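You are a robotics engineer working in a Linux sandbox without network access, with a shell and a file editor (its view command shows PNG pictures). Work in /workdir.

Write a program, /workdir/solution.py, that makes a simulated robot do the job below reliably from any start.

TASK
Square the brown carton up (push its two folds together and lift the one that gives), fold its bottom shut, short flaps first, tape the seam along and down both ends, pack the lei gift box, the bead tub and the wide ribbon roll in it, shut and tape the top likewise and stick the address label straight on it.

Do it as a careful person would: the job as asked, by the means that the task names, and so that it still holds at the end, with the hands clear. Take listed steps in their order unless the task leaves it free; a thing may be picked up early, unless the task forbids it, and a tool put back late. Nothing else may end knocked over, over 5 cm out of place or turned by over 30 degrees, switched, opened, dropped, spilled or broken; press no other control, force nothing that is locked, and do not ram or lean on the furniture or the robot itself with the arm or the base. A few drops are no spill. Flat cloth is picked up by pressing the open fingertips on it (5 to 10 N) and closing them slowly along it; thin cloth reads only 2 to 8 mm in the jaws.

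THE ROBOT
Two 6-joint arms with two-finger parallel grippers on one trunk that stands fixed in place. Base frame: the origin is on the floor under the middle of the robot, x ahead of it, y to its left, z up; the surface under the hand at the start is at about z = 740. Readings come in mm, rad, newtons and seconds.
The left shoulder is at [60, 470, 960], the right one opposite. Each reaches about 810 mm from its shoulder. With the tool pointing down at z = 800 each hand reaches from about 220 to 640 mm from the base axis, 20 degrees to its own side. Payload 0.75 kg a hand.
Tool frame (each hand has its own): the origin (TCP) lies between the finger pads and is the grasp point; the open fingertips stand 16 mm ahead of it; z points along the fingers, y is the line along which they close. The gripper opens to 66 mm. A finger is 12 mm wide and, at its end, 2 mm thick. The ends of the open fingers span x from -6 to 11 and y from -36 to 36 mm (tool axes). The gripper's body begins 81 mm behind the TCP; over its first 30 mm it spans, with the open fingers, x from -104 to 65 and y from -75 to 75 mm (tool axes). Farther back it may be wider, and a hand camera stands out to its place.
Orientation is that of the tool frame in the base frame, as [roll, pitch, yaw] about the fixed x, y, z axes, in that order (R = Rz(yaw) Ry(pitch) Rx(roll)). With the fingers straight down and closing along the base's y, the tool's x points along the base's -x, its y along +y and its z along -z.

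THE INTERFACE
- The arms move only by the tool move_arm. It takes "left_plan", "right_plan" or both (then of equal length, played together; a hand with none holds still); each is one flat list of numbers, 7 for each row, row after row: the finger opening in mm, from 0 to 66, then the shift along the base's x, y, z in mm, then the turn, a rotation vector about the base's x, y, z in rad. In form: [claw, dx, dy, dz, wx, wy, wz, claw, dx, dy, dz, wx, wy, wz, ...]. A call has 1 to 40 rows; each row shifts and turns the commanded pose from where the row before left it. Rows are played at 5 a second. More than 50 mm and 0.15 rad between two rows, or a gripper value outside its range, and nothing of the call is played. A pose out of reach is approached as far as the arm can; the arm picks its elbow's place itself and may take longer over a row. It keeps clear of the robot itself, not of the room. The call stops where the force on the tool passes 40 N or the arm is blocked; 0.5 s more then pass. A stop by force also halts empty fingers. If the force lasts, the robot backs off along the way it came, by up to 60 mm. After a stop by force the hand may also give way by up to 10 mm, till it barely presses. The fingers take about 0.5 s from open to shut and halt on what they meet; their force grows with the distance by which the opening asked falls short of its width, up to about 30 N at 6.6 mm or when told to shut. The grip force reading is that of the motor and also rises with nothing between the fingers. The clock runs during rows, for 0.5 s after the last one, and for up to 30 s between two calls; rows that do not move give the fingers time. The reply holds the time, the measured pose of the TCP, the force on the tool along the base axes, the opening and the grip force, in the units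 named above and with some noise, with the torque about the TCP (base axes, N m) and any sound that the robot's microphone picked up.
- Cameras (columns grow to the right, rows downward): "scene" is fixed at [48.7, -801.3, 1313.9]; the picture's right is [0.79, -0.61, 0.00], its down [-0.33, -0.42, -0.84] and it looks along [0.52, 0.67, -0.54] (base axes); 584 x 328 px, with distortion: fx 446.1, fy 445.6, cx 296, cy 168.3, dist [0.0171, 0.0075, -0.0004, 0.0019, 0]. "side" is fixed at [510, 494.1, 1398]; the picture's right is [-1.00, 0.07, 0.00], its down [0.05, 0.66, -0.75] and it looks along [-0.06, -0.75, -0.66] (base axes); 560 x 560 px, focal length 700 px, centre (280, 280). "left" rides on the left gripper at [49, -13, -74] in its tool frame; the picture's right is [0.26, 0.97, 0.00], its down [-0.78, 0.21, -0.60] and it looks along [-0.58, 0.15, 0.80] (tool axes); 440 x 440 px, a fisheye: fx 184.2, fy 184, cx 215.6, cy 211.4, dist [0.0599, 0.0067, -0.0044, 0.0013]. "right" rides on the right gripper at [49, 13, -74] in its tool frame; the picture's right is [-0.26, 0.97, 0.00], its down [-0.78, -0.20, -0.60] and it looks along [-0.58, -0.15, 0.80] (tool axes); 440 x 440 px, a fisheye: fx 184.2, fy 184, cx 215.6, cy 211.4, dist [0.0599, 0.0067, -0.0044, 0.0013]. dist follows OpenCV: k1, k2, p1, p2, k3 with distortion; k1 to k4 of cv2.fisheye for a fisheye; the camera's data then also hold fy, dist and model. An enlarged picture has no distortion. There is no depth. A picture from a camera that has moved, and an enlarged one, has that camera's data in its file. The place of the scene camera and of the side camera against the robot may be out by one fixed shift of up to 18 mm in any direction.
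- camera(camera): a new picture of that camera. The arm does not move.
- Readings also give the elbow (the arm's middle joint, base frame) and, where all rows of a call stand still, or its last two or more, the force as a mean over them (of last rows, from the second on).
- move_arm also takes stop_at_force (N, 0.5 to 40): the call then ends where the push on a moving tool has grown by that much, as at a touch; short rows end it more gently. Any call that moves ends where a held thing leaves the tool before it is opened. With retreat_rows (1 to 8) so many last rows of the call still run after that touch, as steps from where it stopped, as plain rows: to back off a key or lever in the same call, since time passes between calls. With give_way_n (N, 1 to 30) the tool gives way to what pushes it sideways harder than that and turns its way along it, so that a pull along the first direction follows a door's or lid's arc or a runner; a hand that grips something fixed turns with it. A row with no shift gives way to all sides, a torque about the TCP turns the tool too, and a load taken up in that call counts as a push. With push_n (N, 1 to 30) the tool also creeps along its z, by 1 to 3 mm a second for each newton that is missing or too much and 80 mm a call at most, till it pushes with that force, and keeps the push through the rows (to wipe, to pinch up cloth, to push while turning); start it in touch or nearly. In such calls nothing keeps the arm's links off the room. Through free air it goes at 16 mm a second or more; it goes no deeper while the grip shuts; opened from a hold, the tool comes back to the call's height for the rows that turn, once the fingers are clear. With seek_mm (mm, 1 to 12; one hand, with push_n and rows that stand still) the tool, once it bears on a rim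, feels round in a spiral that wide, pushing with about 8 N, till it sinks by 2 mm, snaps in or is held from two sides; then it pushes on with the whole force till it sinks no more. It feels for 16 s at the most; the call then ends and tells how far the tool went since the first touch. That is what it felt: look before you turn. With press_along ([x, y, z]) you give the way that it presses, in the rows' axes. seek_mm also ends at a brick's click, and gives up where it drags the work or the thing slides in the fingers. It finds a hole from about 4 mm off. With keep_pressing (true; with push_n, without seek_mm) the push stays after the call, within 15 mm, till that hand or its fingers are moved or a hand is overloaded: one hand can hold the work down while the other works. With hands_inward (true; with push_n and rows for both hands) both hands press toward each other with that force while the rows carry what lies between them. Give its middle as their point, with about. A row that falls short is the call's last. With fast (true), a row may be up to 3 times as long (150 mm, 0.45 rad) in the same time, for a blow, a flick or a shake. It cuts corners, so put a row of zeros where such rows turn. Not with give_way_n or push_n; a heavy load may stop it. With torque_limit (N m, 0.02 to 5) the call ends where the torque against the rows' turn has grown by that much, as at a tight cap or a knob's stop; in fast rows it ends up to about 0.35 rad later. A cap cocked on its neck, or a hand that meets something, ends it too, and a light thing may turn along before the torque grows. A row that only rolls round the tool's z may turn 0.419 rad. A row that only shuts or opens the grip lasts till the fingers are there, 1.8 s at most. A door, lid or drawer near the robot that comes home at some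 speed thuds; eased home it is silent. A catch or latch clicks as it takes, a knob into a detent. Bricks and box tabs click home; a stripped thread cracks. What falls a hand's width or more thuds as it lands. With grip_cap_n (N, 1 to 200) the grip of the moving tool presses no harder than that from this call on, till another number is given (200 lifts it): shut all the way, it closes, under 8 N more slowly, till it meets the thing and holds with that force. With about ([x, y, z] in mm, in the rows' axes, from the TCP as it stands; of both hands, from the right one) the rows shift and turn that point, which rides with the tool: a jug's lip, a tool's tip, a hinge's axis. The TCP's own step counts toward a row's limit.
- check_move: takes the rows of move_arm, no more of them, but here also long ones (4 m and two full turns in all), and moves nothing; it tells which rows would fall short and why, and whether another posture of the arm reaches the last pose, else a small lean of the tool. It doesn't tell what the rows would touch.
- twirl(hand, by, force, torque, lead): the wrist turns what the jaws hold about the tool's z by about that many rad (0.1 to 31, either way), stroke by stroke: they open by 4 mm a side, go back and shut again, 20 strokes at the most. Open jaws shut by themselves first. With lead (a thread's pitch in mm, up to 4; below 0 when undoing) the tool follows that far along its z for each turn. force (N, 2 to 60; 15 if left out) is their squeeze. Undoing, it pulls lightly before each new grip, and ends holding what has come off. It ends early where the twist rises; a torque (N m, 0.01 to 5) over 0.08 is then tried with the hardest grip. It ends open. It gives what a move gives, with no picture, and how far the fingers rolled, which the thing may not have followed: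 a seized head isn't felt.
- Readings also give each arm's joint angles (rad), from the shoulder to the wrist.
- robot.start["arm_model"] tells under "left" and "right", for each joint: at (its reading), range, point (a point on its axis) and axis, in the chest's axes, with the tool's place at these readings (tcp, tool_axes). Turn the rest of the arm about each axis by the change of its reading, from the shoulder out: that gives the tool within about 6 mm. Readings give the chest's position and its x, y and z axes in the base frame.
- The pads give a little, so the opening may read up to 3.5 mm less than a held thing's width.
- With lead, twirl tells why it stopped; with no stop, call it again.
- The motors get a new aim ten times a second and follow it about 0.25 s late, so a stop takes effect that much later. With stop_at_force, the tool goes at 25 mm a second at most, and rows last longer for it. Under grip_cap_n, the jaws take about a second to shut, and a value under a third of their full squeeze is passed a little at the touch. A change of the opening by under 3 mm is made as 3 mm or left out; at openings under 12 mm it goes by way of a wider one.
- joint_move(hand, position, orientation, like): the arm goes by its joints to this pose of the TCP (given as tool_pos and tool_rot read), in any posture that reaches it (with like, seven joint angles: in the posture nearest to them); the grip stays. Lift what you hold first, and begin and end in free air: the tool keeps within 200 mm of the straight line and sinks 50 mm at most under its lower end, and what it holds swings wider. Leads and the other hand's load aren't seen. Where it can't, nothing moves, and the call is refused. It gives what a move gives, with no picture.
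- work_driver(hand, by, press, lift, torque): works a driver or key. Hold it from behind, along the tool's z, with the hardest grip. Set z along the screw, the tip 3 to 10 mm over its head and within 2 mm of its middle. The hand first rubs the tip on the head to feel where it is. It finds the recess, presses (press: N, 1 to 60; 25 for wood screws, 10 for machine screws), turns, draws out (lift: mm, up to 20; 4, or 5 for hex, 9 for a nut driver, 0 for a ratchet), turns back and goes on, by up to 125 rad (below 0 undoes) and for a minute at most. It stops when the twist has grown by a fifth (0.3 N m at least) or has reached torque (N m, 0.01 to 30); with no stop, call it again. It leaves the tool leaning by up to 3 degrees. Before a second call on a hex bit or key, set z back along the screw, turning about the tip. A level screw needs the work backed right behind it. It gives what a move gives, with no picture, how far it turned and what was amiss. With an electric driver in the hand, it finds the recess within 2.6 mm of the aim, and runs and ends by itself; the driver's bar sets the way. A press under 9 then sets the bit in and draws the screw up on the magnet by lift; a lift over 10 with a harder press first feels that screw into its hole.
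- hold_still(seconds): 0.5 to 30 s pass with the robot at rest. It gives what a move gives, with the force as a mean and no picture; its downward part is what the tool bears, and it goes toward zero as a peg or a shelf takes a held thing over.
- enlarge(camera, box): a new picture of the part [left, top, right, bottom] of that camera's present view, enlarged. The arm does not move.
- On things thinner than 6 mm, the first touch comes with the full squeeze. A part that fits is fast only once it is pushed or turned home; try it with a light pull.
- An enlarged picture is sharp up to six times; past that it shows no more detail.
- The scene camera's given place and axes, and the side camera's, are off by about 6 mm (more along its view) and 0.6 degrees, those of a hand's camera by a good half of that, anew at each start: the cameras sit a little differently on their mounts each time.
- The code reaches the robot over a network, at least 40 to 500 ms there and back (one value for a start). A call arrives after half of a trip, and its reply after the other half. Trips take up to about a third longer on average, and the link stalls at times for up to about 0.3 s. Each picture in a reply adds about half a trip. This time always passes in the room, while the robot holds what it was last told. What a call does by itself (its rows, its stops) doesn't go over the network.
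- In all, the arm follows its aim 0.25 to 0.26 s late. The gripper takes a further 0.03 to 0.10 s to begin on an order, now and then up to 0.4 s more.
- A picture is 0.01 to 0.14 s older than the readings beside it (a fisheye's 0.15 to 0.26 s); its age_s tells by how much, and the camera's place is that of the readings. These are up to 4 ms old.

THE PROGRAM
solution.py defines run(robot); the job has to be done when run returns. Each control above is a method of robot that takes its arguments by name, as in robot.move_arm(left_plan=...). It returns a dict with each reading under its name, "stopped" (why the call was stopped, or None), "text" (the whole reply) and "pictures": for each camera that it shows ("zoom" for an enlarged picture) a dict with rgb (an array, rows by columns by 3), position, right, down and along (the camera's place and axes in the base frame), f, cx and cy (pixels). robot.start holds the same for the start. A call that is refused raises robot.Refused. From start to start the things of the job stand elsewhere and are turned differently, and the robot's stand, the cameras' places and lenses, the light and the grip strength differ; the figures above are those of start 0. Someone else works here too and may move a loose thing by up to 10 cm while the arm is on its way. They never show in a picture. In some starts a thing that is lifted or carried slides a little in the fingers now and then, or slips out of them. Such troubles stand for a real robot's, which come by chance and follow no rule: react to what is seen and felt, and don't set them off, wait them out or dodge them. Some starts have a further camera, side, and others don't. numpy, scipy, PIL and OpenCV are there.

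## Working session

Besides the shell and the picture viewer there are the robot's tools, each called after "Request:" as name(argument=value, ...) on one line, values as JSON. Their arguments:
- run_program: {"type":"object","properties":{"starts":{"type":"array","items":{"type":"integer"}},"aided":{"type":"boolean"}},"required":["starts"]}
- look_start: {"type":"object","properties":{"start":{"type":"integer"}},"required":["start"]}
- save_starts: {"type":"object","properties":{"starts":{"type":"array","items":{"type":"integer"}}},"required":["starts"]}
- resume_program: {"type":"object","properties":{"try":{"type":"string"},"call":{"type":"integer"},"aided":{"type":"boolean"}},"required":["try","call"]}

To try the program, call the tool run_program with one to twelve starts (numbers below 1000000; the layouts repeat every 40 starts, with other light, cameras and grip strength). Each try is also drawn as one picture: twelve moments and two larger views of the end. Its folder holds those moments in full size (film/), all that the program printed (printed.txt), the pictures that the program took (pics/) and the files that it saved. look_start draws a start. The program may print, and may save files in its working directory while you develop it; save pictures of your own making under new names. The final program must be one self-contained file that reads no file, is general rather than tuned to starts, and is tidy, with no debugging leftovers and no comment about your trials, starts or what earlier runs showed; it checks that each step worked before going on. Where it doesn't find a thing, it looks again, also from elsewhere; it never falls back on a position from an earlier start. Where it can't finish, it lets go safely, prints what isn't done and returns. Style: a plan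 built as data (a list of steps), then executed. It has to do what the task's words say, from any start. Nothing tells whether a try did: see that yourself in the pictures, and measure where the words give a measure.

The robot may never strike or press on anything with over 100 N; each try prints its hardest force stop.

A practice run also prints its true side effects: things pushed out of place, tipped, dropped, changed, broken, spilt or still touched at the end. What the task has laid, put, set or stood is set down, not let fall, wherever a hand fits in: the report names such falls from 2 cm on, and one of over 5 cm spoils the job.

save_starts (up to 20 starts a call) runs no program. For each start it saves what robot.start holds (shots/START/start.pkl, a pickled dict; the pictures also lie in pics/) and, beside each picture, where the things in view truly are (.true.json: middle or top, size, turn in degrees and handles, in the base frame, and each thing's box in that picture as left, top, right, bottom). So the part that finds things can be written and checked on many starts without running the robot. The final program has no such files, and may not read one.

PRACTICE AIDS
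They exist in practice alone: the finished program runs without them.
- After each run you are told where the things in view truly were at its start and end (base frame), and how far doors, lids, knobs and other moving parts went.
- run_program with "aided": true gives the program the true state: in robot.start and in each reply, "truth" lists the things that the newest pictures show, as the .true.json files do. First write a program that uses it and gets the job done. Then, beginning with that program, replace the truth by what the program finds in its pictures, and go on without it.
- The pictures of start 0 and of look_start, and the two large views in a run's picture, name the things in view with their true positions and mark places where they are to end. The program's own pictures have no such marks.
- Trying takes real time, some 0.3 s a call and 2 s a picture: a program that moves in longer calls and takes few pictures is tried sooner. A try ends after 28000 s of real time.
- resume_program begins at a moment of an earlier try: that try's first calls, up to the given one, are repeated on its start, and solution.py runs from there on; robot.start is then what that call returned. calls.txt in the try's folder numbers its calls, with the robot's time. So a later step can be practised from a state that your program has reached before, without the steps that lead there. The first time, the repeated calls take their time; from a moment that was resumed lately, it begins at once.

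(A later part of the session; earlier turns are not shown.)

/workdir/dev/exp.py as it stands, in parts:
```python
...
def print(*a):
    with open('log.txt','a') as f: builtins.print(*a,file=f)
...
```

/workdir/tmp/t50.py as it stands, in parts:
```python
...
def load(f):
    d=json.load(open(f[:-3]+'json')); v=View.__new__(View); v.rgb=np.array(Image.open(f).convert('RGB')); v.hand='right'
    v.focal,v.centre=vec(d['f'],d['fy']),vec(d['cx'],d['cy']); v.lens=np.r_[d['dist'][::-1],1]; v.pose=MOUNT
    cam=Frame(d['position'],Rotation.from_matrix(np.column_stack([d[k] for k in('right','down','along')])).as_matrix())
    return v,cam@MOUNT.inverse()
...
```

Request:
run_program(starts=[96,99,95,83,81,102,88,90], aided=true)

```text
start 96: the program ran to its end; ended at 1682 s after 724 calls; force stops 0; side effects: none; picture: runs/127_start96/film.png
truly, at the start (base frame, mm): brown carton middle [479.0, -87.0, 742.0], turned -92.0 degrees; lei gift box middle [495.0, 193.0, 763.0], turned -97.0 degrees; brown carton inside top [434.0, -86.0, 818.0], turned -92.0 degrees; bead tub middle [427.0, 246.0, 767.0], turned -99.0 degrees; wide ribbon roll middle [414.0, 165.0, 764.0], turned -109.0 degrees; address label middle [626.0, 151.0, 815.0], turned -99.0 degrees; order tray middle [455.0, 199.0, 746.0], turned -99.0 degrees; brown carton left bottom flap middle [395.0, -49.0, 748.0], turned to 0.0 degrees (shut 90.0, open 0.0); brown carton front bottom flap middle [390.0, -84.0, 742.0], turned to 0.0 degrees (shut 90.0, open 0.0); brown carton back bottom flap middle [386.0, -234.0, 751.0], turned to 0.0 degrees (shut 90.0, open 0.0); label feeder middle [651.0, 146.0, 777.0], turned -99.0 degrees; brown carton left wall middle [480.0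, -52.0, 748.0], turned to 2.0 degrees (shut 90.0, open 0.0); brown carton right bottom flap middle [388.0, -269.0, 744.0], turned to -0.0 degrees (shut 90.0, open 0.0); brown carton back wall middle [474.0, -237.0, 751.0], turned to 178.0 degrees (shut 90.0, open 0.0); brown carton left top flap middle [565.0, -54.0, 748.0], turned to 0.0 degrees (shut 90.0, open 0.0); brown carton right wall middle [473.0, -272.0, 744.0], turned to 2.0 degrees (shut 90.0, open 0.0)
truly, at the end (base frame, mm): brown carton middle [317.0, -200.0, 866.0], turned -45.0 degrees; lei gift box middle [495.0, 193.0, 763.0], turned -97.0 degrees; brown carton inside top [371.0, -146.0, 911.0], turned -45.0 degrees; bead tub middle [427.0, 246.0, 767.0], turned -99.0 degrees; wide ribbon roll middle [414.0, 165.0, 764.0], turned -109.0 degrees; address label middle [626.0, 151.0, 815.0], turned -99.0 degrees; red tape gun middle [507.0, -687.0, 769.0], turned 1.0 degrees; folded teal t-shirt middle [540.0, -875.0, 771.0], turned -89.0 degrees; folded teal t-shirt middle [550.0, -871.0, 750.0], turned -91.0 degrees; order tray middle [455.0, 199.0, 746.0], turned -99.0 degrees; label feeder middle [651.0, 146.0, 777.0], turned -99.0 degrees; brown carton left wall middle [294.0, -68.0, 866.0], turned to 88.2 degrees (shut 90.0, open 0.0); brown carton left bottom flap middle [320.0, -96.0, 912.0], turned to 92.2 degrees (shut 90.0, open 0.0); brown carton back wall middle [429.0, -94.0, 866.0], turned to 91.8 degrees (shut 90.0, open 0.0)
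truly, parts that move: brown carton left bottom flap turns from 90 (shut) to 0 (open) degrees: 0 at the start, 0 to 155.4 on the way, 92.2 at the end; brown carton front bottom flap turns from 90 (shut) to 0 (open) degrees: 0 at the start, -4.3 to 90.4 on the way, 90.3 at the end; brown carton back bottom flap turns from 90 (shut) to 0 (open) degrees: 0 at the start, -7.1 to 90.4 on the way, 90.4 at the end; brown carton left wall turns from 90 (shut) to 0 (open) degrees: 2 at the start, 2 to 131.9 on the way, 88.2 at the end; brown carton right bottom flap turns from 90 (shut) to 0 (open) degrees: -0 at the start, -1.5 to 153.8 on the way, 92.3 at the end; brown carton back wall turns from 90 (shut) to 0 (open) degrees: 178 at the start, 48.1 to 178 on the way, 91.8 at the end; brown carton left top flap turns from 90 (shut) to 0 (open) degrees: 0 at the start, 0 to 0 on the way, -0 at the end; brown carton right wall turns from 90 (shut) to 0 (open) degrees: 2 at the start, 2 to 131.9 on the way, 88.2 at the end

start 99: the program ran to its end; ended at 1403 s after 613 calls; force stops 2, the hardest at 40 N; side effects: none; picture: runs/127_start99/film.png
truly, at the start (base frame, mm): brown carton middle [438.0, -157.0, 742.0], turned -106.0 degrees; lei gift box middle [405.0, 110.0, 763.0], turned -103.0 degrees; brown carton inside top [395.0, -145.0, 818.0], turned -106.0 degrees; bead tub middle [343.0, 169.0, 767.0], turned -105.0 degrees; wide ribbon roll middle [322.0, 90.0, 764.0], turned -115.0 degrees; address label middle [546.0, 106.0, 815.0], turned -53.0 degrees; brown carton front bottom flap middle [353.0, -132.0, 742.0], turned to 0.0 degrees (shut 90.0, open 0.0); brown carton left bottom flap middle [366.0, -100.0, 748.0],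 turned to 0.0 degrees (shut 90.0, open 0.0); brown carton back bottom flap middle [311.0, -276.0, 751.0], turned to 0.0 degrees (shut 90.0, open 0.0); brown carton left wall middle [448.0, -123.0, 748.0], turned to 2.0 degrees (shut 90.0, open 0.0); brown carton back wall middle [396.0, -301.0, 751.0], turned to 178.0 degrees (shut 90.0, open 0.0); brown carton right bottom flap middle [305.0, -311.0, 744.0], turned to -0.0 degrees (shut 90.0, open 0.0); brown carton right wall middle [387.0, -335.0, 744.0], turned to 2.0 degrees (shut 90.0, open 0.0); order tray middle [366.0, 120.0, 746.0], turned -105.0 degrees; brown carton front top flap middle [524.0, -182.0, 742.0], turned to 0.0 degrees (shut 90.0, open 0.0); brown carton left top flap middle [530.0, -147.0, 748.0], turned to 0.0 degrees (shut 90.0, open 0.0)
truly, at the end (base frame, mm): brown carton middle [278.0, -185.0, 866.0], turned -43.0 degrees; lei gift box middle [405.0, 110.0, 763.0], turned -103.0 degrees; brown carton inside top [330.0, -129.0, 911.0], turned -43.0 degrees; bead tub middle [343.0, 169.0, 767.0], turned -105.0 degrees; wide ribbon roll middle [322.0, 90.0, 764.0], turned -115.0 degrees; address label middle [546.0, 106.0, 815.0], turned -53.0 degrees; red tape gun middle [418.0, -683.0, 769.0], turned -5.0 degrees; brown carton left bottom flap middle [277.0, -82.0, 911.0], turned to 93.1 degrees (shut 90.0, open 0.0); brown carton left wall middle [250.0, -55.0, 866.0], turned to 87.5 degrees (shut 90.0, open 0.0); brown carton back bottom flap middle [361.0, -105.0, 917.0], turned to 90.5 degrees (shut 90.0, open 0.0); folded teal t-shirt middle [490.0, -924.0, 771.0], turned -89.0 degrees; folded teal t-shirt middle [500.0, -920.0, 750.0], turned -91.0 degrees; brown carton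 front bottom flap middle [304.0, -157.0, 917.0], turned to 90.3 degrees (shut 90.0, open 0.0); brown carton back wall middle [387.0, -77.0, 866.0], turned to 92.5 degrees (shut 90.0, open 0.0); brown carton right bottom flap middle [388.0, -180.0, 910.0], turned to 95.1 degrees (shut 90.0, open 0.0); brown carton left top flap middle [250.0, -55.0, 782.0], turned to 0.0 degrees (shut 90.0, open 0.0)
truly, parts that move: brown carton front bottom flap turns from 90 (shut) to 0 (open) degrees: 0 at the start, -5.9 to 90.4 on the way, 90.3 at the end; brown carton left bottom flap turns from 90 (shut) to 0 (open) degrees: 0 at the start, -0.7 to 155.7 on the way, 93.1 at the end; brown carton back bottom flap turns from 90 (shut) to 0 (open) degrees: 0 at the start, -10.3 to 90.5 on the way, 90.5 at the end; brown carton left wall turns from 90 (shut) to 0 (open) degrees: 2 at the start, 2 to 128.8 on the way, 87.5 at the end; brown carton back wall turns from 90 (shut) to 0 (open) degrees: 178 at the start, 51.2 to 178 on the way, 92.5 at the end; brown carton right bottom flap turns from 90 (shut) to 0 (open) degrees: -0 at the start, -0 to 158.3 on the way, 95.1 at the end; brown carton right wall turns from 90 (shut) to 0 (open) degrees: 2 at the start, 2 to 128.8 on the way, 87.5 at the end; brown carton front top flap turns from 90 (shut) to 0 (open) degrees: 0 at the start, -2.3 to 1.9 on the way, -0.5 at the end

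start 95: the program ran to its end; ended at 1440 s after 668 calls; force stops 0; side effects: none; picture: runs/127_start95/film.png
truly, at the start (base frame, mm): brown carton middle [503.0, -167.0, 742.0], turned -112.0 degrees; lei gift box middle [456.0, 150.0, 763.0], turned -86.0 degrees; brown carton inside top [462.0, -151.0, 818.0], turned -112.0 degrees; bead tub middle [380.0, 190.0, 767.0], turned -88.0 degrees; wide ribbon roll middle [382.0, 108.0, 764.0], turned -98.0 degrees; address label middle [589.0, 95.0, 815.0], turned -80.0 degrees; brown carton back bottom flap middle [365.0, -273.0, 751.0], turned to 0.0 degrees (shut 90.0, open 0.0); brown carton front bottom flap middle [421.0, -134.0, 742.0], turned to 0.0 degrees (shut 90.0, open 0.0); brown carton left bottom flap middle [437.0, -103.0, 748.0], turned to 0.0 degrees (shut 90.0, open 0.0); order tray middle [416.0, 149.0, 746.0], turned -88.0 degrees; brown carton right bottom flap middle [356.0, -307.0, 744.0], turned to -0.0 degrees (shut 90.0, open 0.0); brown carton back wall middle [448.0, -306.0, 751.0], turned to 178.0 degrees (shut 90.0, open 0.0); brown carton left wall middle [516.0, -134.0, 748.0], turned to 2.0 degrees (shut 90.0, open 0.0); brown carton right wall middle [434.0, -339.0, 744.0], turned to 2.0 degrees (shut 90.0, open 0.0); brown carton back top flap middle [530.0, -339.0, 751.0], turned to 0.0 degrees (shut 90.0, open 0.0); brown carton left top flap middle [595.0, -166.0, 748.0], turned to 0.0 degrees (shut 90.0, open 0.0)
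truly, at the end (base frame, mm): brown carton middle [281.0, -195.0, 866.0], turned -58.0 degrees; lei gift box middle [456.0, 150.0, 763.0], turned -86.0 degrees; brown carton inside top [346.0, -154.0, 911.0], turned -58.0 degrees; bead tub middle [380.0, 190.0, 767.0], turned -88.0 degrees; wide ribbon roll middle [382.0, 108.0, 764.0], turned -98.0 degrees; address label middle [589.0, 95.0, 815.0], turned -80.0 degrees; brown carton left bottom flap middle [307.0, -95.0, 912.0], turned to 91.1 degrees (shut 90.0, open 0.0); brown carton back bottom flap middle [382.0, -138.0, 917.0], turned to 90.4 degrees (shut 90.0, open 0.0); red tape gun middle [570.0, -463.0, 789.0], turned 130.0 degrees; brown carton front bottom flap middle [313.0, -175.0, 917.0], turned to 90.3 degrees (shut 90.0, open 0.0); brown carton left wall middle [288.0, -62.0, 866.0], turned to 87.7 degrees (shut 90.0, open 0.0); brown carton back wall middle [414.0, -118.0, 866.0], turned to 92.3 degrees (shut 90.0, open 0.0); brown carton right bottom flap middle [388.0, -218.0, 912.0], turned to 91.8 degrees (shut 90.0, open 0.0); brown carton right wall middle [408.0, -251.0, 866.0], turned to 87.7 degrees (shut 90.0, open 0.0); brown carton left top flap middle [288.0, -62.0, 782.0], turned to 0.0 degrees (shut 90.0, open 0.0); brown carton back top flap middle [413.0, -118.0, 778.0], turned to 0.7 degrees (shut 90.0, open 0.0)
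truly, parts that move: brown carton back bottom flap turns from 90 (shut) to 0 (open) degrees: 0 at the start, -10.1 to 90.4 on the way, 90.4 at the end; brown carton front bottom flap turns from 90 (shut) to 0 (open) degrees: 0 at the start, -5.9 to 90.4 on the way, 90.3 at the end; brown carton left bottom flap turns from 90 (shut) to 0 (open) degrees: 0 at the start, 0 to 153.4 on the way, 91.1 at the end; brown carton right bottom flap turns from 90 (shut) to 0 (open) degrees: -0 at the start, -1.6 to 155.4 on the way, 91.8 at the end; brown carton back wall turns from 90 (shut) to 0 (open) degrees: 178 at the start, 52.8 to 178 on the way, 92.3 at the end; brown carton left wall turns from 90 (shut) to 0 (open) degrees: 2 at the start, 2 to 127.2 on the way, 87.7 at the end; brown carton right wall turns from 90 (shut) to 0 (open) degrees: 2 at the start, 2 to 127.1 on the way, 87.7 at the end; brown carton back top flap turns from 90 (shut) to 0 (open) degrees: 0 at the start, 0 to 3.5 on the way, 0.7 at the end

start 83: the program ran to its end; ended at 1512 s after 686 calls; force stops 0; side effects: none; picture: runs/127_start83/film.png
truly, at the start (base frame, mm): lei gift box middle [455.0, 159.0, 763.0], turned -95.0 degrees; brown carton inside top [433.0, -96.0, 818.0], turned -103.0 degrees; bead tub middle [386.0, 209.0, 767.0], turned -97.0 degrees; wide ribbon roll middle [376.0, 128.0, 764.0], turned -107.0 degrees; address label middle [605.0, 178.0, 815.0], turned -73.0 degrees; brown carton left bottom flap middle [401.0, -53.0, 748.0], turned to 0.0 degrees (shut 90.0, open 0.0); brown carton front bottom flap middle [390.0, -86.0, 742.0], turned to 0.0 degrees (shut 90.0, open 0.0); brown carton back bottom flap middle [356.0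, -233.0, 751.0], turned to 0.0 degrees (shut 90.0, open 0.0); brown carton left wall middle [484.0, -72.0, 748.0], turned to 2.0 degrees (shut 90.0, open 0.0); order tray middle [415.0, 163.0, 746.0], turned -97.0 degrees; brown carton right bottom flap middle [352.0, -268.0, 744.0], turned to -0.0 degrees (shut 90.0, open 0.0); brown carton back wall middle [443.0, -252.0, 751.0], turned to 178.0 degrees (shut 90.0, open 0.0); brown carton right wall middle [435.0, -287.0, 744.0], turned to 2.0 degrees (shut 90.0, open 0.0); brown carton left top flap middle [567.0, -91.0, 748.0], turned to 0.0 degrees (shut 90.0, open 0.0); brown carton front top flap middle [563.0, -126.0, 742.0], turned to 0.0 degrees (shut 90.0, open 0.0); brown carton back top flap middle [530.0, -272.0, 751.0], turned to 0.0 degrees (shut 90.0, open 0.0)
truly, at the end (base frame, mm): brown carton middle [330.0, -200.0, 866.0], turned -45.0 degrees; lei gift box middle [455.0, 159.0, 763.0], turned -95.0 degrees; brown carton inside top [385.0, -145.0, 911.0], turned -45.0 degrees; bead tub middle [386.0, 209.0, 767.0], turned -97.0 degrees; wide ribbon roll middle [376.0, 128.0, 764.0], turned -107.0 degrees; address label middle [605.0, 178.0, 815.0], turned -73.0 degrees; red tape gun middle [522.0, -684.0, 769.0], turned 2.0 degrees; folded teal t-shirt middle [540.0, -875.0, 771.0], turned -89.0 degrees; folded teal t-shirt middle [550.0, -871.0, 750.0], turned -91.0 degrees; order tray middle [415.0, 163.0, 746.0], turned -97.0 degrees; label feeder middle [630.0, 186.0, 777.0], turned -73.0 degrees; brown carton left wall middle [308.0, -68.0, 866.0], turned to 87.6 degrees (shut 90.0, open 0.0); brown carton left bottom flap middle [334.0, -96.0, 912.0], turned to 91.1 degrees (shut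 90.0, open 0.0); teal t-shirt middle [915.0, -706.0, 768.0], its own corners (two of the hem, then the upper outer ends) [[852.0, -688.0, 742.0], [881.0, -775.0, 742.0], [911.0, -802.0, 741.0], [871.0, -624.0, 741.0]], the middle of its top edge [1015.0, -727.0, 742.0], 20% lying open
truly, parts that move: brown carton left bottom flap turns from 90 (shut) to 0 (open) degrees: 0 at the start, 0 to 153.7 on the way, 91.1 at the end; brown carton front bottom flap turns from 90 (shut) to 0 (open) degrees: 0 at the start, -5.9 to 90.4 on the way, 90.3 at the end; brown carton back bottom flap turns from 90 (shut) to 0 (open) degrees: 0 at the start, -11.9 to 90.5 on the way, 90.4 at the end; brown carton left wall turns from 90 (shut) to 0 (open) degrees: 2 at the start, 2 to 130.2 on the way, 87.6 at the end; brown carton right bottom flap turns from 90 (shut) to 0 (open) degrees: -0 at the start, -0 to 157.3 on the way, 93.7 at the end; brown carton back wall turns from 90 (shut) to 0 (open) degrees: 178 at the start, 49.8 to 178 on the way, 92.4 at the end; brown carton right wall turns from 90 (shut) to 0 (open) degrees: 2 at the start, 2 to 130.2 on the way, 87.6 at the end; brown carton left top flap turns from 90 (shut) to 0 (open) degrees: 0 at the start, 0 to 0 on the way, -0 at the end

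start 81: the program ran to its end; ended at 1376 s after 690 calls; force stops 0; side effects: none; picture: runs/127_start81/film.png
truly, at the start (base frame, mm): brown carton middle [474.0, -146.0, 742.0], turned -111.0 degrees; lei gift box middle [406.0, 129.0, 763.0], turned -95.0 degrees; brown carton inside top [432.0, -130.0, 818.0], turned -111.0 degrees; bead tub middle [336.0, 180.0, 767.0], turned -97.0 degrees; wide ribbon roll middle [326.0, 99.0, 764.0], turned -107.0 degrees; address label middle [549.0, 123.0, 815.0], turned -85.0 degrees; brown carton back bottom flap middle [337.0, -253.0, 751.0], turned to 0.0 degrees (shut 90.0, open 0.0); order tray middle [366.0, 134.0, 746.0], turned -97.0 degrees; brown carton front bottom flap middle [391.0, -113.0, 742.0], turned to 0.0 degrees (shut 90.0, open 0.0); brown carton left bottom flap middle [408.0, -82.0, 748.0], turned to 0.0 degrees (shut 90.0, open 0.0); brown carton back wall middle [420.0, -285.0, 751.0], turned to 178.0 degrees (shut 90.0, open 0.0); brown carton left wall middle [487.0, -113.0, 748.0], turned to 2.0 degrees (shut 90.0, open 0.0); label feeder middle [575.0, 125.0, 777.0], turned -85.0 degrees; brown carton back top flap middle [502.0, -318.0, 751.0], turned to 0.0 degrees (shut 90.0, open 0.0); brown carton front top flap middle [557.0, -178.0, 742.0], turned to 0.0 degrees (shut 90.0, open 0.0); brown carton left top flap middle [566.0, -144.0, 748.0], turned to 0.0 degrees (shut 90.0, open 0.0)
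truly, at the end (base frame, mm): brown carton middle [298.0, -197.0, 866.0], turned -40.0 degrees; lei gift box middle [406.0, 129.0, 763.0], turned -95.0 degrees; brown carton inside top [347.0, -138.0, 911.0], turned -40.0 degrees; bead tub middle [336.0, 180.0, 767.0], turned -97.0 degrees; wide ribbon roll middle [326.0, 99.0, 764.0], turned -107.0 degrees; address label middle [549.0, 123.0, 815.0], turned -85.0 degrees; brown carton left bottom flap middle [292.0, -94.0, 913.0], turned to 90.6 degrees (shut 90.0, open 0.0); brown carton right wall middle [435.0, -211.0, 866.0], turned to 87.5 degrees (shut 90.0, open 0.0); brown carton right bottom flap middle [407.0, -186.0, 912.0], turned to 91.6 degrees (shut 90.0, open 0.0); brown carton left wall middle [263.0, -68.0, 866.0], turned to 87.5 degrees (shut 90.0, open 0.0); brown carton back bottom flap middle [376.0, -112.0, 917.0], turned to 90.4 degrees (shut 90.0, open 0.0); brown carton front bottom flap middle [322.0, -167.0, 917.0], turned to 90.2 degrees (shut 90.0, open 0.0); brown carton right top flap middle [435.0, -212.0, 782.0], turned to -0.1 degrees (shut 90.0, open 0.0); brown carton back wall middle [401.0, -83.0, 866.0], turned to 92.5 degrees (shut 90.0, open 0.0); brown carton left top flap middle [263.0, -68.0, 782.0], turned to -0.0 degrees (shut 90.0, open 0.0); brown carton front top flap middle [297.0, -197.0, 778.0], turned to -1.1 degrees (shut 90.0, open 0.0)
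truly, parts that move: brown carton back bottom flap turns from 90 (shut) to 0 (open) degrees: 0 at the start, -9.3 to 90.4 on the way, 90.4 at the end; brown carton front bottom flap turns from 90 (shut) to 0 (open) degrees: 0 at the start, -4 to 90.3 on the way, 90.2 at the end; brown carton left bottom flap turns from 90 (shut) to 0 (open) degrees: 0 at the start, 0 to 148 on the way, 90.6 at the end; brown carton back wall turns from 90 (shut) to 0 (open) degrees: 178 at the start, 49.8 to 178 on the way, 92.5 at the end; brown carton left wall turns from 90 (shut) to 0 (open) degrees: 2 at the start, 2 to 130.2 on the way, 87.5 at the end; brown carton back top flap turns from 90 (shut) to 0 (open) degrees: 0 at the start, 0 to 6.3 on the way, 1.7 at the end; brown carton front top flap turns from 90 (shut) to 0 (open) degrees: 0 at the start, -1.8 to 1.5 on the way, -1.1 at the end; brown carton left top flap turns from 90 (shut) to 0 (open) degrees: 0 at the start, 0 to 0 on the way, -0 at the end

start 102: the program ran to its end; ended at 1496 s after 699 calls; force stops 0; side effects: none; picture: runs/127_start102/film.png
truly, at the start (base frame, mm): brown carton middle [386.0, -153.0, 742.0], turned -74.0 degrees; lei gift box middle [386.0, 71.0, 763.0], turned -173.0 degrees; brown carton inside top [343.0, -165.0, 818.0], turned -74.0 degrees; bead tub middle [422.0, 150.0, 767.0], turned -175.0 degrees; wide ribbon roll middle [340.0, 143.0, 764.0], turned 175.0 degrees; address label middle [560.0, 62.0, 815.0], turned -70.0 degrees; order tray middle [383.0, 111.0, 746.0], turned -175.0 degrees; brown carton left wall middle [376.0, -120.0, 748.0], turned to 2.0 degrees (shut 90.0, open 0.0); brown carton front bottom flap middle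 [300.0, -177.0, 742.0], turned to 0.0 degrees (shut 90.0, open 0.0); brown carton left top flap middle [458.0, -97.0, 748.0], turned to 0.0 degrees (shut 90.0, open 0.0); brown carton back bottom flap middle [340.0, -322.0, 751.0], turned to 0.0 degrees (shut 90.0, open 0.0); brown carton left bottom flap middle [295.0, -142.0, 748.0], turned to 0.0 degrees (shut 90.0, open 0.0); brown carton back wall middle [426.0, -298.0, 751.0], turned to 178.0 degrees (shut 90.0, open 0.0); label feeder middle [584.0, 71.0, 777.0], turned -70.0 degrees; brown carton right bottom flap middle [354.0, -354.0, 744.0], turned to -0.0 degrees (shut 90.0, open 0.0); brown carton right wall middle [435.0, -332.0, 744.0], turned to 2.0 degrees (shut 90.0, open 0.0)
truly, at the end (base frame, mm): brown carton middle [289.0, -208.0, 866.0], turned -41.0 degrees; lei gift box middle [386.0, 71.0, 763.0], turned -173.0 degrees; brown carton inside top [339.0, -150.0, 911.0], turned -41.0 degrees; bead tub middle [422.0, 150.0, 767.0], turned -175.0 degrees; wide ribbon roll middle [340.0, 143.0, 764.0], turned 175.0 degrees; address label middle [560.0, 62.0, 815.0], turned -70.0 degrees; red tape gun middle [428.0, -683.0, 769.0], turned 1.0 degrees; folded teal t-shirt middle [490.0, -974.0, 771.0], turned -89.0 degrees; folded teal t-shirt middle [500.0, -970.0, 750.0], turned -91.0 degrees; order tray middle [383.0, 111.0, 746.0], turned -175.0 degrees; label feeder middle [584.0, 71.0, 777.0], turned -70.0 degrees; brown carton left wall middle [255.0, -77.0, 866.0], turned to 89.2 degrees (shut 90.0, open 0.0); brown carton back wall middle [391.0, -93.0, 866.0], turned to 90.8 degrees (shut 90.0, open 0.0)
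truly, parts that move: brown carton left wall turns from 90 (shut) to 0 (open) degrees: 2 at the start, 2 to 132.1 on the way, 89.2 at the end; brown carton front bottom flap turns from 90 (shut) to 0 (open) degrees: 0 at the start, -6.4 to 90.5 on the way, 90.4 at the end; brown carton left top flap turns from 90 (shut) to 0 (open) degrees: 0 at the start, 0 to 1.3 on the way, 1.1 at the end; brown carton back bottom flap turns from 90 (shut) to 0 (open) degrees: 0 at the start, -7.8 to 90.6 on the way, 90.6 at the end; brown carton left bottom flap turns from 90 (shut) to 0 (open) degrees: 0 at the start, 0 to 153 on the way, 93.8 at the end; brown carton back wall turns from 90 (shut) to 0 (open) degrees: 178 at the start, 47.9 to 178 on the way, 90.8 at the end; brown carton right bottom flap turns from 90 (shut) to 0 (open) degrees: -0 at the start, -0 to 156 on the way, 95.5 at the end; brown carton right wall turns from 90 (shut) to 0 (open) degrees: 2 at the start, 2 to 132.1 on the way, 89.2 at the end

start 88: the program ran to its end; ended at 1586 s after 812 calls; force stops 0; side effects: none; picture: runs/127_start88/film.png
truly, at the start (base frame, mm): brown carton middle [440.0, -115.0, 742.0], turned -101.0 degrees; lei gift box middle [323.0, 182.0, 763.0], turned 85.0 degrees; brown carton inside top [397.0, -106.0, 818.0], turned -101.0 degrees; bead tub middle [392.0, 131.0, 767.0], turned 83.0 degrees; wide ribbon roll middle [402.0, 212.0, 764.0], turned 73.0 degrees; address label middle [503.0, 145.0, 815.0], turned -89.0 degrees; order tray middle [362.0, 177.0, 746.0], turned 83.0 degrees; label feeder middle [529.0, 146.0, 777.0], turned -89.0 degrees; brown carton left bottom flap middle [364.0, -64.0, 748.0], turned to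 0.0 degrees (shut 90.0, open 0.0); brown carton front bottom flap middle [353.0, -97.0, 742.0], turned to 0.0 degrees (shut 90.0, open 0.0); brown carton left wall middle [447.0, -81.0, 748.0], turned to 2.0 degrees (shut 90.0, open 0.0); brown carton back bottom flap middle [324.0, -244.0, 751.0], turned to 0.0 degrees (shut 90.0, open 0.0); brown carton back wall middle [411.0, -262.0, 751.0], turned to 178.0 degrees (shut 90.0, open 0.0); brown carton right bottom flap middle [321.0, -280.0, 744.0], turned to -0.0 degrees (shut 90.0, open 0.0); brown carton left top flap middle [531.0, -97.0, 748.0], turned to 0.0 degrees (shut 90.0, open 0.0); brown carton front top flap middle [527.0, -133.0, 742.0], turned to 0.0 degrees (shut 90.0, open 0.0)
truly, at the end (base frame, mm): brown carton middle [313.0, -205.0, 866.0], turned -42.0 degrees; lei gift box middle [323.0, 182.0, 763.0], turned 85.0 degrees; brown carton inside top [365.0, -148.0, 911.0], turned -42.0 degrees; bead tub middle [392.0, 131.0, 767.0], turned 83.0 degrees; wide ribbon roll middle [402.0, 212.0, 764.0], turned 73.0 degrees; address label middle [503.0, 145.0, 815.0], turned -89.0 degrees; red tape gun middle [466.0, -696.0, 769.0], turned -3.0 degrees; folded teal t-shirt middle [490.0, -924.0, 771.0], turned -89.0 degrees; folded teal t-shirt middle [500.0, -920.0, 750.0], turned -91.0 degrees; order tray middle [362.0, 177.0, 746.0], turned 83.0 degrees; label feeder middle [529.0, 146.0, 777.0], turned -89.0 degrees; brown carton left wall middle [283.0, -73.0, 866.0], turned to 89.0 degrees (shut 90.0, open 0.0); brown carton left bottom flap middle [311.0, -99.0, 912.0], turned to 92.4 degrees (shut 90.0, open 0.0)
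truly, parts that move: brown carton left bottom flap turns from 90 (shut) to 0 (open) degrees: 0 at the start, 0 to 153.6 on the way, 92.4 at the end; brown carton front bottom flap turns from 90 (shut) to 0 (open) degrees: 0 at the start, -5.7 to 90.5 on the way, 90.4 at the end; brown carton left wall turns from 90 (shut) to 0 (open) degrees: 2 at the start, 2 to 127.5 on the way, 89 at the end; brown carton back bottom flap turns from 90 (shut) to 0 (open) degrees: 0 at the start, -10.7 to 90.5 on the way, 90.5 at the end; brown carton back wall turns from 90 (shut) to 0 (open) degrees: 178 at the start, 52.5 to 178 on the way, 91 at the end; brown carton right bottom flap turns from 90 (shut) to 0 (open) degrees: -0 at the start, -0 to 154 on the way, 93.6 at the end; brown carton left top flap turns from 90 (shut) to 0 (open) degrees: 0 at the start, 0 to 0 on the way, -0 at the end; brown carton front top flap turns from 90 (shut) to 0 (open) degrees: 0 at the start, -1.3 to 2.2 on the way, -0.6 at the end

start 90: the program ran to its end; ended at 2083 s after 888 calls; force stops 0; side effects: none; picture: runs/127_start90/film.png
truly, at the start (base frame, mm): brown carton middle [349.0, -134.0, 742.0], turned -63.0 degrees; lei gift box middle [300.0, 196.0, 763.0], turned 84.0 degrees; brown carton inside top [310.0, -154.0, 818.0], turned -63.0 degrees; bead tub middle [368.0, 143.0, 767.0], turned 82.0 degrees; wide ribbon roll middle [380.0, 224.0, 764.0], turned 72.0 degrees; address label middle [524.0, 61.0, 815.0], turned -104.0 degrees; order tray middle [340.0, 190.0, 746.0], turned 82.0 degrees; brown carton left bottom flap middle [258.0, -142.0, 748.0], turned to 0.0 degrees (shut 90.0, open 0.0); brown carton left wall middle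 [333.0, -103.0, 748.0], turned to 2.0 degrees (shut 90.0, open 0.0); brown carton front bottom flap middle [270.0, -175.0, 742.0], turned to 0.0 degrees (shut 90.0, open 0.0); label feeder middle [550.0, 54.0, 777.0], turned -104.0 degrees; brown carton left top flap middle [408.0, -63.0, 748.0], turned to 0.0 degrees (shut 90.0, open 0.0); brown carton back wall middle [418.0, -267.0, 751.0], turned to 178.0 degrees (shut 90.0, open 0.0); brown carton back bottom flap middle [340.0, -308.0, 751.0], turned to 0.0 degrees (shut 90.0, open 0.0); brown carton front top flap middle [428.0, -93.0, 742.0], turned to 0.0 degrees (shut 90.0, open 0.0); brown carton right bottom flap middle [359.0, -337.0, 744.0], turned to -0.0 degrees (shut 90.0, open 0.0)
truly, at the end (base frame, mm): brown carton middle [312.0, -199.0, 866.0], turned -46.0 degrees; lei gift box middle [300.0, 196.0, 763.0], turned 84.0 degrees; brown carton inside top [367.0, -146.0, 911.0], turned -46.0 degrees; bead tub middle [368.0, 143.0, 767.0], turned 82.0 degrees; wide ribbon roll middle [380.0, 224.0, 764.0], turned 72.0 degrees; address label middle [524.0, 61.0, 815.0], turned -104.0 degrees; brown carton left bottom flap middle [316.0, -93.0, 910.0], turned to 95.0 degrees (shut 90.0, open 0.0); brown carton back bottom flap middle [396.0, -119.0, 917.0], turned to 90.6 degrees (shut 90.0, open 0.0); brown carton left wall middle [290.0, -65.0, 866.0], turned to 89.6 degrees (shut 90.0, open 0.0); brown carton front bottom flap middle [340.0, -172.0, 917.0], turned to 90.6 degrees (shut 90.0, open 0.0); brown carton back wall middle [423.0, -93.0, 866.0], turned to 90.4 degrees (shut 90.0, open 0.0); brown carton right bottom flap middle [419.0, -199.0, 910.0], turned to 94.4 degrees (shut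 90.0, open 0.0); red tape gun middle [299.0, -511.0, 767.0], turned 54.0 degrees; brown carton left top flap middle [291.0, -66.0, 782.0], turned to 1.2 degrees (shut 90.0, open 0.0); brown carton right wall middle [445.0, -227.0, 866.0], turned to 89.6 degrees (shut 90.0, open 0.0); folded teal t-shirt middle [440.0, -975.0, 771.0], turned -89.0 degrees
truly, parts that move: brown carton left bottom flap turns from 90 (shut) to 0 (open) degrees: 0 at the start, -4.8 to 154.9 on the way, 95 at the end; brown carton left wall turns from 90 (shut) to 0 (open) degrees: 2 at the start, 2 to 132.4 on the way, 89.6 at the end; brown carton front bottom flap turns from 90 (shut) to 0 (open) degrees: 0 at the start, -1.6 to 90.6 on the way, 90.6 at the end; brown carton left top flap turns from 90 (shut) to 0 (open) degrees: 0 at the start, 0 to 1.5 on the way, 1.2 at the end; brown carton back wall turns from 90 (shut) to 0 (open) degrees: 178 at the start, 47.6 to 178 on the way, 90.4 at the end; brown carton back bottom flap turns from 90 (shut) to 0 (open) degrees: 0 at the start, -1.4 to 90.6 on the way, 90.6 at the end; brown carton front top flap turns from 90 (shut) to 0 (open) degrees: 0 at the start, -2.4 to 0.6 on the way, -1.1 at the end; brown carton right bottom flap turns from 90 (shut) to 0 (open) degrees: -0 at the start, -1.6 to 156.1 on the way, 94.4 at the end
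```

```bash
cd /workdir && ls runs | tail -20 && ls tmp | tail -50 && wc -l src/* && cat tmp/exp2.py
```

```text
126_start101
126_start102
126_start88
126_start90
126_start92
126_start93
126_start94
126_start95
126_start96
126_start97
126_start98
126_start99
127_start102
127_start81
127_start83
127_start88
127_start90
127_start95
127_start96
127_start99
src_124
src_125
src_126
t.py
t1.py
t10.py
t11.py
t12.py
t13.py
t14.py
t15.py
t16.py
t17.py
t18.py
t19.py
t2.py
t20.py
t21.py
t22.py
t23.py
t3.py
t30.py
t31.py
t32.py
t33.py
t34.py
t35.py
t36.py
t37.py
t38.py
t39.py
t4.py
t40.py
t41.py
t42.py
t43.py
t44.py
t5.py
t50.py
t51.py
t52.py
t53.py
t54.py
t6.py
t7.py
t8.py
t9.py
tape_exp.py
tapings.pkl
undefined.py
      0 src/__pycache__
    112 src/a_geom.py
    305 src/b_arm.py
    328 src/c_room.py
     92 src/d_sight.py
    425 src/e_eyes.py
   1036 src/f_job.py
     56 src/g_plan.py
   2354 totalwc: src/__pycache__: Is a directory
```

```bash
cd /workdir && cat solution.py | head -20; cp solution.py tmp/stub_127.py; cp tmp/sol_126.py solution.py; wc solution.py; ls tmp/*.py | tr '\n' ' '; echo; cat tmp/exp2.py
```

```text
import sys; sys.path.insert(0,'/workdir/tmp')
import exp2
def run(robot): exp2.run(robot)
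  2325  14601 122839 solution.py
tmp/built.py tmp/drop.py tmp/e1.py tmp/e10.py tmp/e11.py tmp/e12.py tmp/e2.py tmp/e3.py tmp/e4.py tmp/e5.py tmp/e6.py tmp/e7.py tmp/e8.py tmp/e9.py tmp/exp2.py tmp/full.py tmp/hook.py tmp/lab.py tmp/lab6.py tmp/pics.py tmp/raw.py tmp/sol_125.py tmp/sol_126.py tmp/stub_127.py tmp/t.py tmp/t1.py tmp/t10.py tmp/t11.py tmp/t12.py tmp/t13.py tmp/t14.py tmp/t15.py tmp/t16.py tmp/t17.py tmp/t18.py tmp/t19.py tmp/t2.py tmp/t20.py tmp/t21.py tmp/t22.py tmp/t23.py tmp/t3.py tmp/t30.py tmp/t31.py tmp/t32.py tmp/t33.py tmp/t34.py tmp/t35.py tmp/t36.py tmp/t37.py tmp/t38.py tmp/t39.py tmp/t4.py tmp/t40.py tmp/t41.py tmp/t42.py tmp/t43.py tmp/t44.py tmp/t5.py tmp/t50.py tmp/t51.py tmp/t52.py tmp/t53.py tmp/t54.py tmp/t6.py tmp/t7.py tmp/t8.py tmp/t9.py tmp/tape_exp.py tmp/undefined.py 
import sys; sys.path.insert(0,'/workdir/dev')
import main, f_job, b_arm, copy, os, re
from main import *
NEW=copy.deepcopy(TAPE_START); END0=copy.deepcopy(TAPE_END); GRIP0=f_job.GUN_GRIP.copy()
def variant(v):
    S,E=copy.deepcopy(NEW),copy.deepcopy(END0); G.slow=v=='B'; f_job.GUN_GRIP=GRIP0+(0,0,4*(v=='D'))
    sl=lambda leg,s:(leg[0],leg[1],s,leg[3])
    pu=lambda leg,p:(*leg[:3],p)
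    if v=='E':
        S[2][0]=sl(S[2][0],-58); S[3][0]=sl(S[3][0],-58); S[4][0]=sl(S[4][0],-58); S[5][0]=sl(S[5][0],-30); S[6][0]=sl(S[6][0],-20)
    if v=='C':
        S[2][0]=pu(S[2][0],(-4.6,1)); S[3][0]=pu(S[3][0],(-4.6,0)); E[0][1]=pu(E[0][1],(4.6,0)); E[1][0]=pu(E[1][0],(5,-3))
    TAPE_START[:]=S; TAPE_END[:]=E
_move=Arms.move
def move(s,speed=150,turn=35,**k):
    f=sys._getframe(1)
    if G.slow and f.f_code.co_name=='roll' and abs(f.f_locals['x'])>END and f.f_locals['pressed'].any(): speed=10
    return _move(s,speed,turn,**k)
Arms.move=move; G.slow=False
def hook(kind,*a):
    j=G.job
    if kind=='roll':
        d=j.gun_hanging.inverse()(j.gun_in_hand(ROLLER))-ROLLER; r=G.rb.r
        G.rows.append(dict(at=tuple(np.round(a[0])),miss=a[1],d=d,F=r['right_finger_force'],T=r['right_torque'],f=r['right_force'],pads=j.gun_hanging.inverse()(PADS),
            slant=np.degrees(np.arccos(-(j.arms['right'].pose@j.gun_hanging).R[2,0])),w=r['right_width']))
    main.hook(kind,*a)
b_arm.HOOK[0]=hook
def run(robot):
    main.go(robot,see=False,until=7,patience=5); j=G.job
    if not os.path.exists('log.txt') or 'END' not in open('log.txt').read()[-40:]: return
    k=int(abs(robot.start['left_tool_pos'][0])*10)%4; order=list('CBDA'[k:]+'CBDA'[:k])+['E']; out=[]
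    real=j.eyes.sees_tape
    for n,v in enumerate(order):
        variant(v); G.rows=[]; res='ok'; log('== variant',v); calls=[0]
        def sees():
            calls[0]+=1
            if not G.rows: return False
            return real() if n==0 or not G.ok else True
        if n==0: G.ok=False
        j.eyes.sees_tape=sees
        try:
            j.tape(); G.ok=True
        except (Trouble,robot.Refused) as e:
            res=str(e)[:40]; log('TROUBLE',e)
            try: j.recover()
            except Exception as e2: log('RECOVER',e2)
        except Exception: res='CRASH '+traceback.format_exc()[-200:]; log(res)
        out.append((v,res,G.rows)); pickle.dump(out,open('exp.pkl','wb'))
```

```bash
cd /workdir && cat > tmp/t60.py <<'E'
import pickle, numpy as np, glob
for s in [96,99,95,83,81,102,88,90]:
    try:
        ex = pickle.load(open(f'runs/127_start{s}/exp.pkl','rb'))
    except Exception as e:
        print(s, 'none', e); continue
    print('start', s)
    for v, res, rows in ex:
        if not rows:
            print('  ', v, res, 'no rows'); continue
        d = np.array([r['d'] for r in rows])
        F = np.array([r['F'] for r in rows])
        pads = rows[0]['pads']
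        print('  ', v, '%-45s' % str(res)[:45], 'n', len(rows), 'y %5.1f..%5.1f z %5.1f..%5.1f' % (d[:,1].min(), d[:,1].max(), d[:,2].min(), d[:,2].max()), 'F %.0f' % np.median(F), 'pads', np.round(pads,0))
E
python3 tmp/t60.py; diff -r tmp/src_126 src -x __pycache__
```

```text
start 96
   A the roller is not on the carton               n 8 y  -2.2.. 26.0 z  -2.4.. 36.1 F 25 pads [-46. -16.  -8.]
   C ok                                            n 23 y -12.2.. 10.7 z  -1.0.. 10.9 F 25 pads [-42. -17.  -6.]
   B the gun has slid in the fingers               n 5 y  -1.3.. 34.6 z  -0.9.. 50.7 F 25 pads [-43. -17.  -6.]
   D ok                                            n 19 y -10.0.. 10.9 z  -0.7..  5.8 F 25 pads [-42. -16.  -4.]
   E the gun has slid in the fingers               n 27 y -11.4.. 25.6 z   0.6.. 54.0 F 24 pads [-51. -18.  -5.]
start 99
   B the gun has slid in the fingers               n 5 y  -0.0.. 27.4 z   2.4.. 48.9 F 27 pads [-45. -17.  -8.]
   D the gun has slid in the fingers               n 5 y   0.3.. 33.1 z   2.3.. 56.7 F 27 pads [-45. -17.  -7.]
   A the gun has slid in the fingers               n 5 y  -1.0.. 29.8 z   1.6.. 41.6 F 27 pads [-46. -17.  -6.]
   C ok                                            n 21 y  -8.3.. 13.0 z  -2.3.. 14.1 F 27 pads [-48. -18.  -6.]
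   E a move ended early: stopped in row 6 (ri no rows
start 95
   D ok                                            n 25 y -13.3.. 17.6 z  -3.6.. 12.4 F 26 pads [-43. -16.  -5.]
   A ok                                            n 23 y  -6.6.. 18.6 z  -2.3.. 17.3 F 26 pads [-45. -16.  -4.]
   C the gun has slid in the fingers               n 4 y  -1.6.. 25.3 z   3.6.. 42.9 F 26 pads [-45. -16.  -8.]
   B the roller is not on the carton               n 8 y  -1.6.. 21.9 z   3.3.. 43.1 F 26 pads [-50. -17.  -9.]
   E a move ended early: stopped in row 34 (r no rows
start 83
   D ok                                            n 18 y -16.3.. 13.2 z  -2.3..  3.1 F 21 pads [-42. -16.  -2.]
   A ok                                            n 18 y -23.5.. 22.3 z  -2.6..  6.1 F 21 pads [-43. -17.  -5.]
   C the gun has slid in the fingers               n 10 y  -1.3.. 32.9 z   0.3.. 41.1 F 21 pads [-46. -17.  -6.]
   B ok                                            n 19 y -21.5.. 21.1 z  -5.1..  5.3 F 21 pads [-44. -18.  -3.]
   E the gun has slid in the fingers               n 5 y  -1.1.. 36.2 z  -1.3.. 45.6 F 21 pads [-44. -17.  -6.]
start 81
   B the gun has slid in the fingers               n 6 y  -2.6.. 36.2 z  -3.9.. 65.4 F 24 pads [-46. -17.  -5.]
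   D the carton is not where it was                n 16 y  -4.5.. 18.8 z  -5.8..  2.8 F 24 pads [-44. -16.  -3.]
   A a move ended early: stopped in row 14 (r no rows
   C the gun has slid in the fingers               n 6 y  -1.5.. 33.1 z  -0.7.. 39.2 F 24 pads [-45. -17.  -6.]
   E ok                                            n 43 y -22.3.. 19.2 z -23.5.. -1.2 F 24 pads [-45. -17.  -4.]
start 102
   B a move ended early: stopped in row 19 (r no rows
   D ok                                            n 25 y  -9.4..  5.3 z -12.0.. -2.9 F 28 pads [-44. -16.  -2.]
   A the gun has slid in the fingers               n 7 y  -0.4.. 25.8 z   1.3.. 50.9 F 29 pads [-47. -16.  -7.]
   C ok                                            n 18 y  -4.8..  5.0 z  -6.5.. -1.5 F 28 pads [-44. -16.  -3.]
   E ok                                            n 18 y  -5.9..  7.0 z  -1.9..  2.0 F 29 pads [-44. -16.  -7.]
start 88
   D ok                                            n 19 y -17.7.. 21.1 z   0.1..  5.0 F 23 pads [-44. -15.  -5.]
   A ok                                            n 20 y  -9.7.. 22.1 z  -0.7..  6.5 F 23 pads [-39. -15.  -5.]
   C ok                                            n 19 y -18.8.. 15.9 z  -3.0..  3.8 F 23 pads [-43. -16.  -5.]
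   B ok                                            n 18 y -10.1.. 13.9 z  -4.6..  4.9 F 23 pads [-43. -16.  -5.]
   E ok                                            n 22 y -13.9.. 21.3 z  -1.0..  9.4 F 23 pads [-45. -16.  -1.]
start 90
   D ok                                            n 17 y  -3.8..  5.6 z  -1.1..  4.2 F 31 pads [-42. -16.  -5.]
   A ok                                            n 18 y  -5.2..  9.8 z  -2.1..  3.4 F 31 pads [-43. -15.  -9.]
   C ok                                            n 18 y  -2.9..  5.1 z  -3.4..  0.5 F 31 pads [-44. -16.  -5.]
   B ok                                            n 38 y  -8.9.. 13.4 z -18.2.. -4.4 F 31 pads [-44. -16.  -5.]
   E a move ended early: stopped in row 7 (ri no rows
diff -r -x __pycache__ tmp/src_126/e_eyes.py src/e_eyes.py
332,333c332,333
<     def see_carton(self, views, old, rigid=False, hidden_by=()):
<         """The carton as some pictures show it, and how well it fits them."""
---
>     def see_carton(self, views, old, rigid=False, alike=(), hidden_by=()):
>         """The carton as some pictures show it, and how well it fits; other things may have its colour, or hide it."""
342c342
<         values, quality = self.fit(views, "brown", lambda *v: [carton(*v).blocks() + list(hidden_by)],
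---
>         values, quality = self.fit(views, "brown", lambda *v: (carton(*v).blocks() + list(alike), hidden_by),
diff -r -x __pycache__ tmp/src_126/f_job.py src/f_job.py
28,32c28,32
<     [(WALL_RUN, TOP - 23, -58, (-6, 1))],
<     [(WALL_RUN, TOP - 8, -58, (-6, 0))],
<     [(WALL_RUN + 2, TOP - 4, -58, FREE), (WALL_RUN + 1, TOP_RUN + 8, -50, (0, 1))],
<     [(END - 20, TOP_RUN + 8, -30, (-1, 0))],
<     [(END - 20, TOP_RUN, -20, (-1, -8))],
---
>     [(WALL_RUN, TOP - 23, -64, (-6, 1))],
>     [(WALL_RUN, TOP - 8, -71, (-6, 0))],
>     [(WALL_RUN + 2, TOP - 4, -68, FREE), (WALL_RUN + 1, TOP_RUN + 8, -50, (0, 1))],
>     [(END - 20, TOP_RUN + 8, -16, (-1, 0))],
>     [(END - 20, TOP_RUN, -10, (-1, -8))],
156c156
<         self.check_carton(self.eyes.snap(*aims), tape)
---
>         self.check_carton(self.eyes.snap(*aims), alike=tape)
158,159c158,159
<     def check_carton(self, views, hidden_by=()):
<         seen, quality = self.eyes.see_carton(views, self.carton, True, hidden_by)
---
>     def check_carton(self, views, **others):
>         seen, quality = self.eyes.see_carton(views, self.carton, True, **others)
383,384c383,384
<         def lift(heading, tilt, roll, angle, reach, up=0, push=(-2, 0, 0)):
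<             at = vec(217, 22, 4 + up) + rot_y(-angle) @ (reach, 0, -3)
---
>         def lift(across, heading, tilt, roll, angle, reach, up=0, push=(-2, 0, 0)):
>             at = points(217, across, 4 + up) + rot_y(-angle) @ (reach, 0, -3)
388,389c388,389
<         frame, options = corner(carton), grid(range(160, 221, 10), (53, 56), (90, -90))
<         stages = (0, 180), (45, 140), (90, 133), (130, 133)
---
>         options = grid(22 if carton.angle < 9 else (22, 34, 46), range(160, 221, 10), (53, 56), (90, -90))
>         frame, stages = corner(carton), ((0, 180), (45, 140), (90, 133), (130, 133))
391c391
<                          options, abs(options.T - (180, 56, 90)) @ (0.015, 0.1, 0.002), [], ("carton",), [1])
---
>                          options, abs(options.T - (22, 180, 56, 90)) @ (0.25, 0.015, 0.1, 0.002), [], ("carton",), [1])
681c681,682
<                 self.check_carton(self.eyes.look_at(self.carton.pose.p, 380, [OTHER[hand]]))
---
>                 self.check_carton(self.eyes.look_at(self.carton.pose.p, 380, [OTHER[hand]]),
>                                   hidden_by=[replace(item, pose=pose.shifted(height * UP))])
871c872
<             self.slant_lost = max(self.slant_lost, less[i] * (1 if slant > 0 else 2.5))
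---
>             self.slant_lost = max(self.slant_lost, less[i] if slant > 0 else 2.5 * (less[i] + min(slant + 58, 0)))
```

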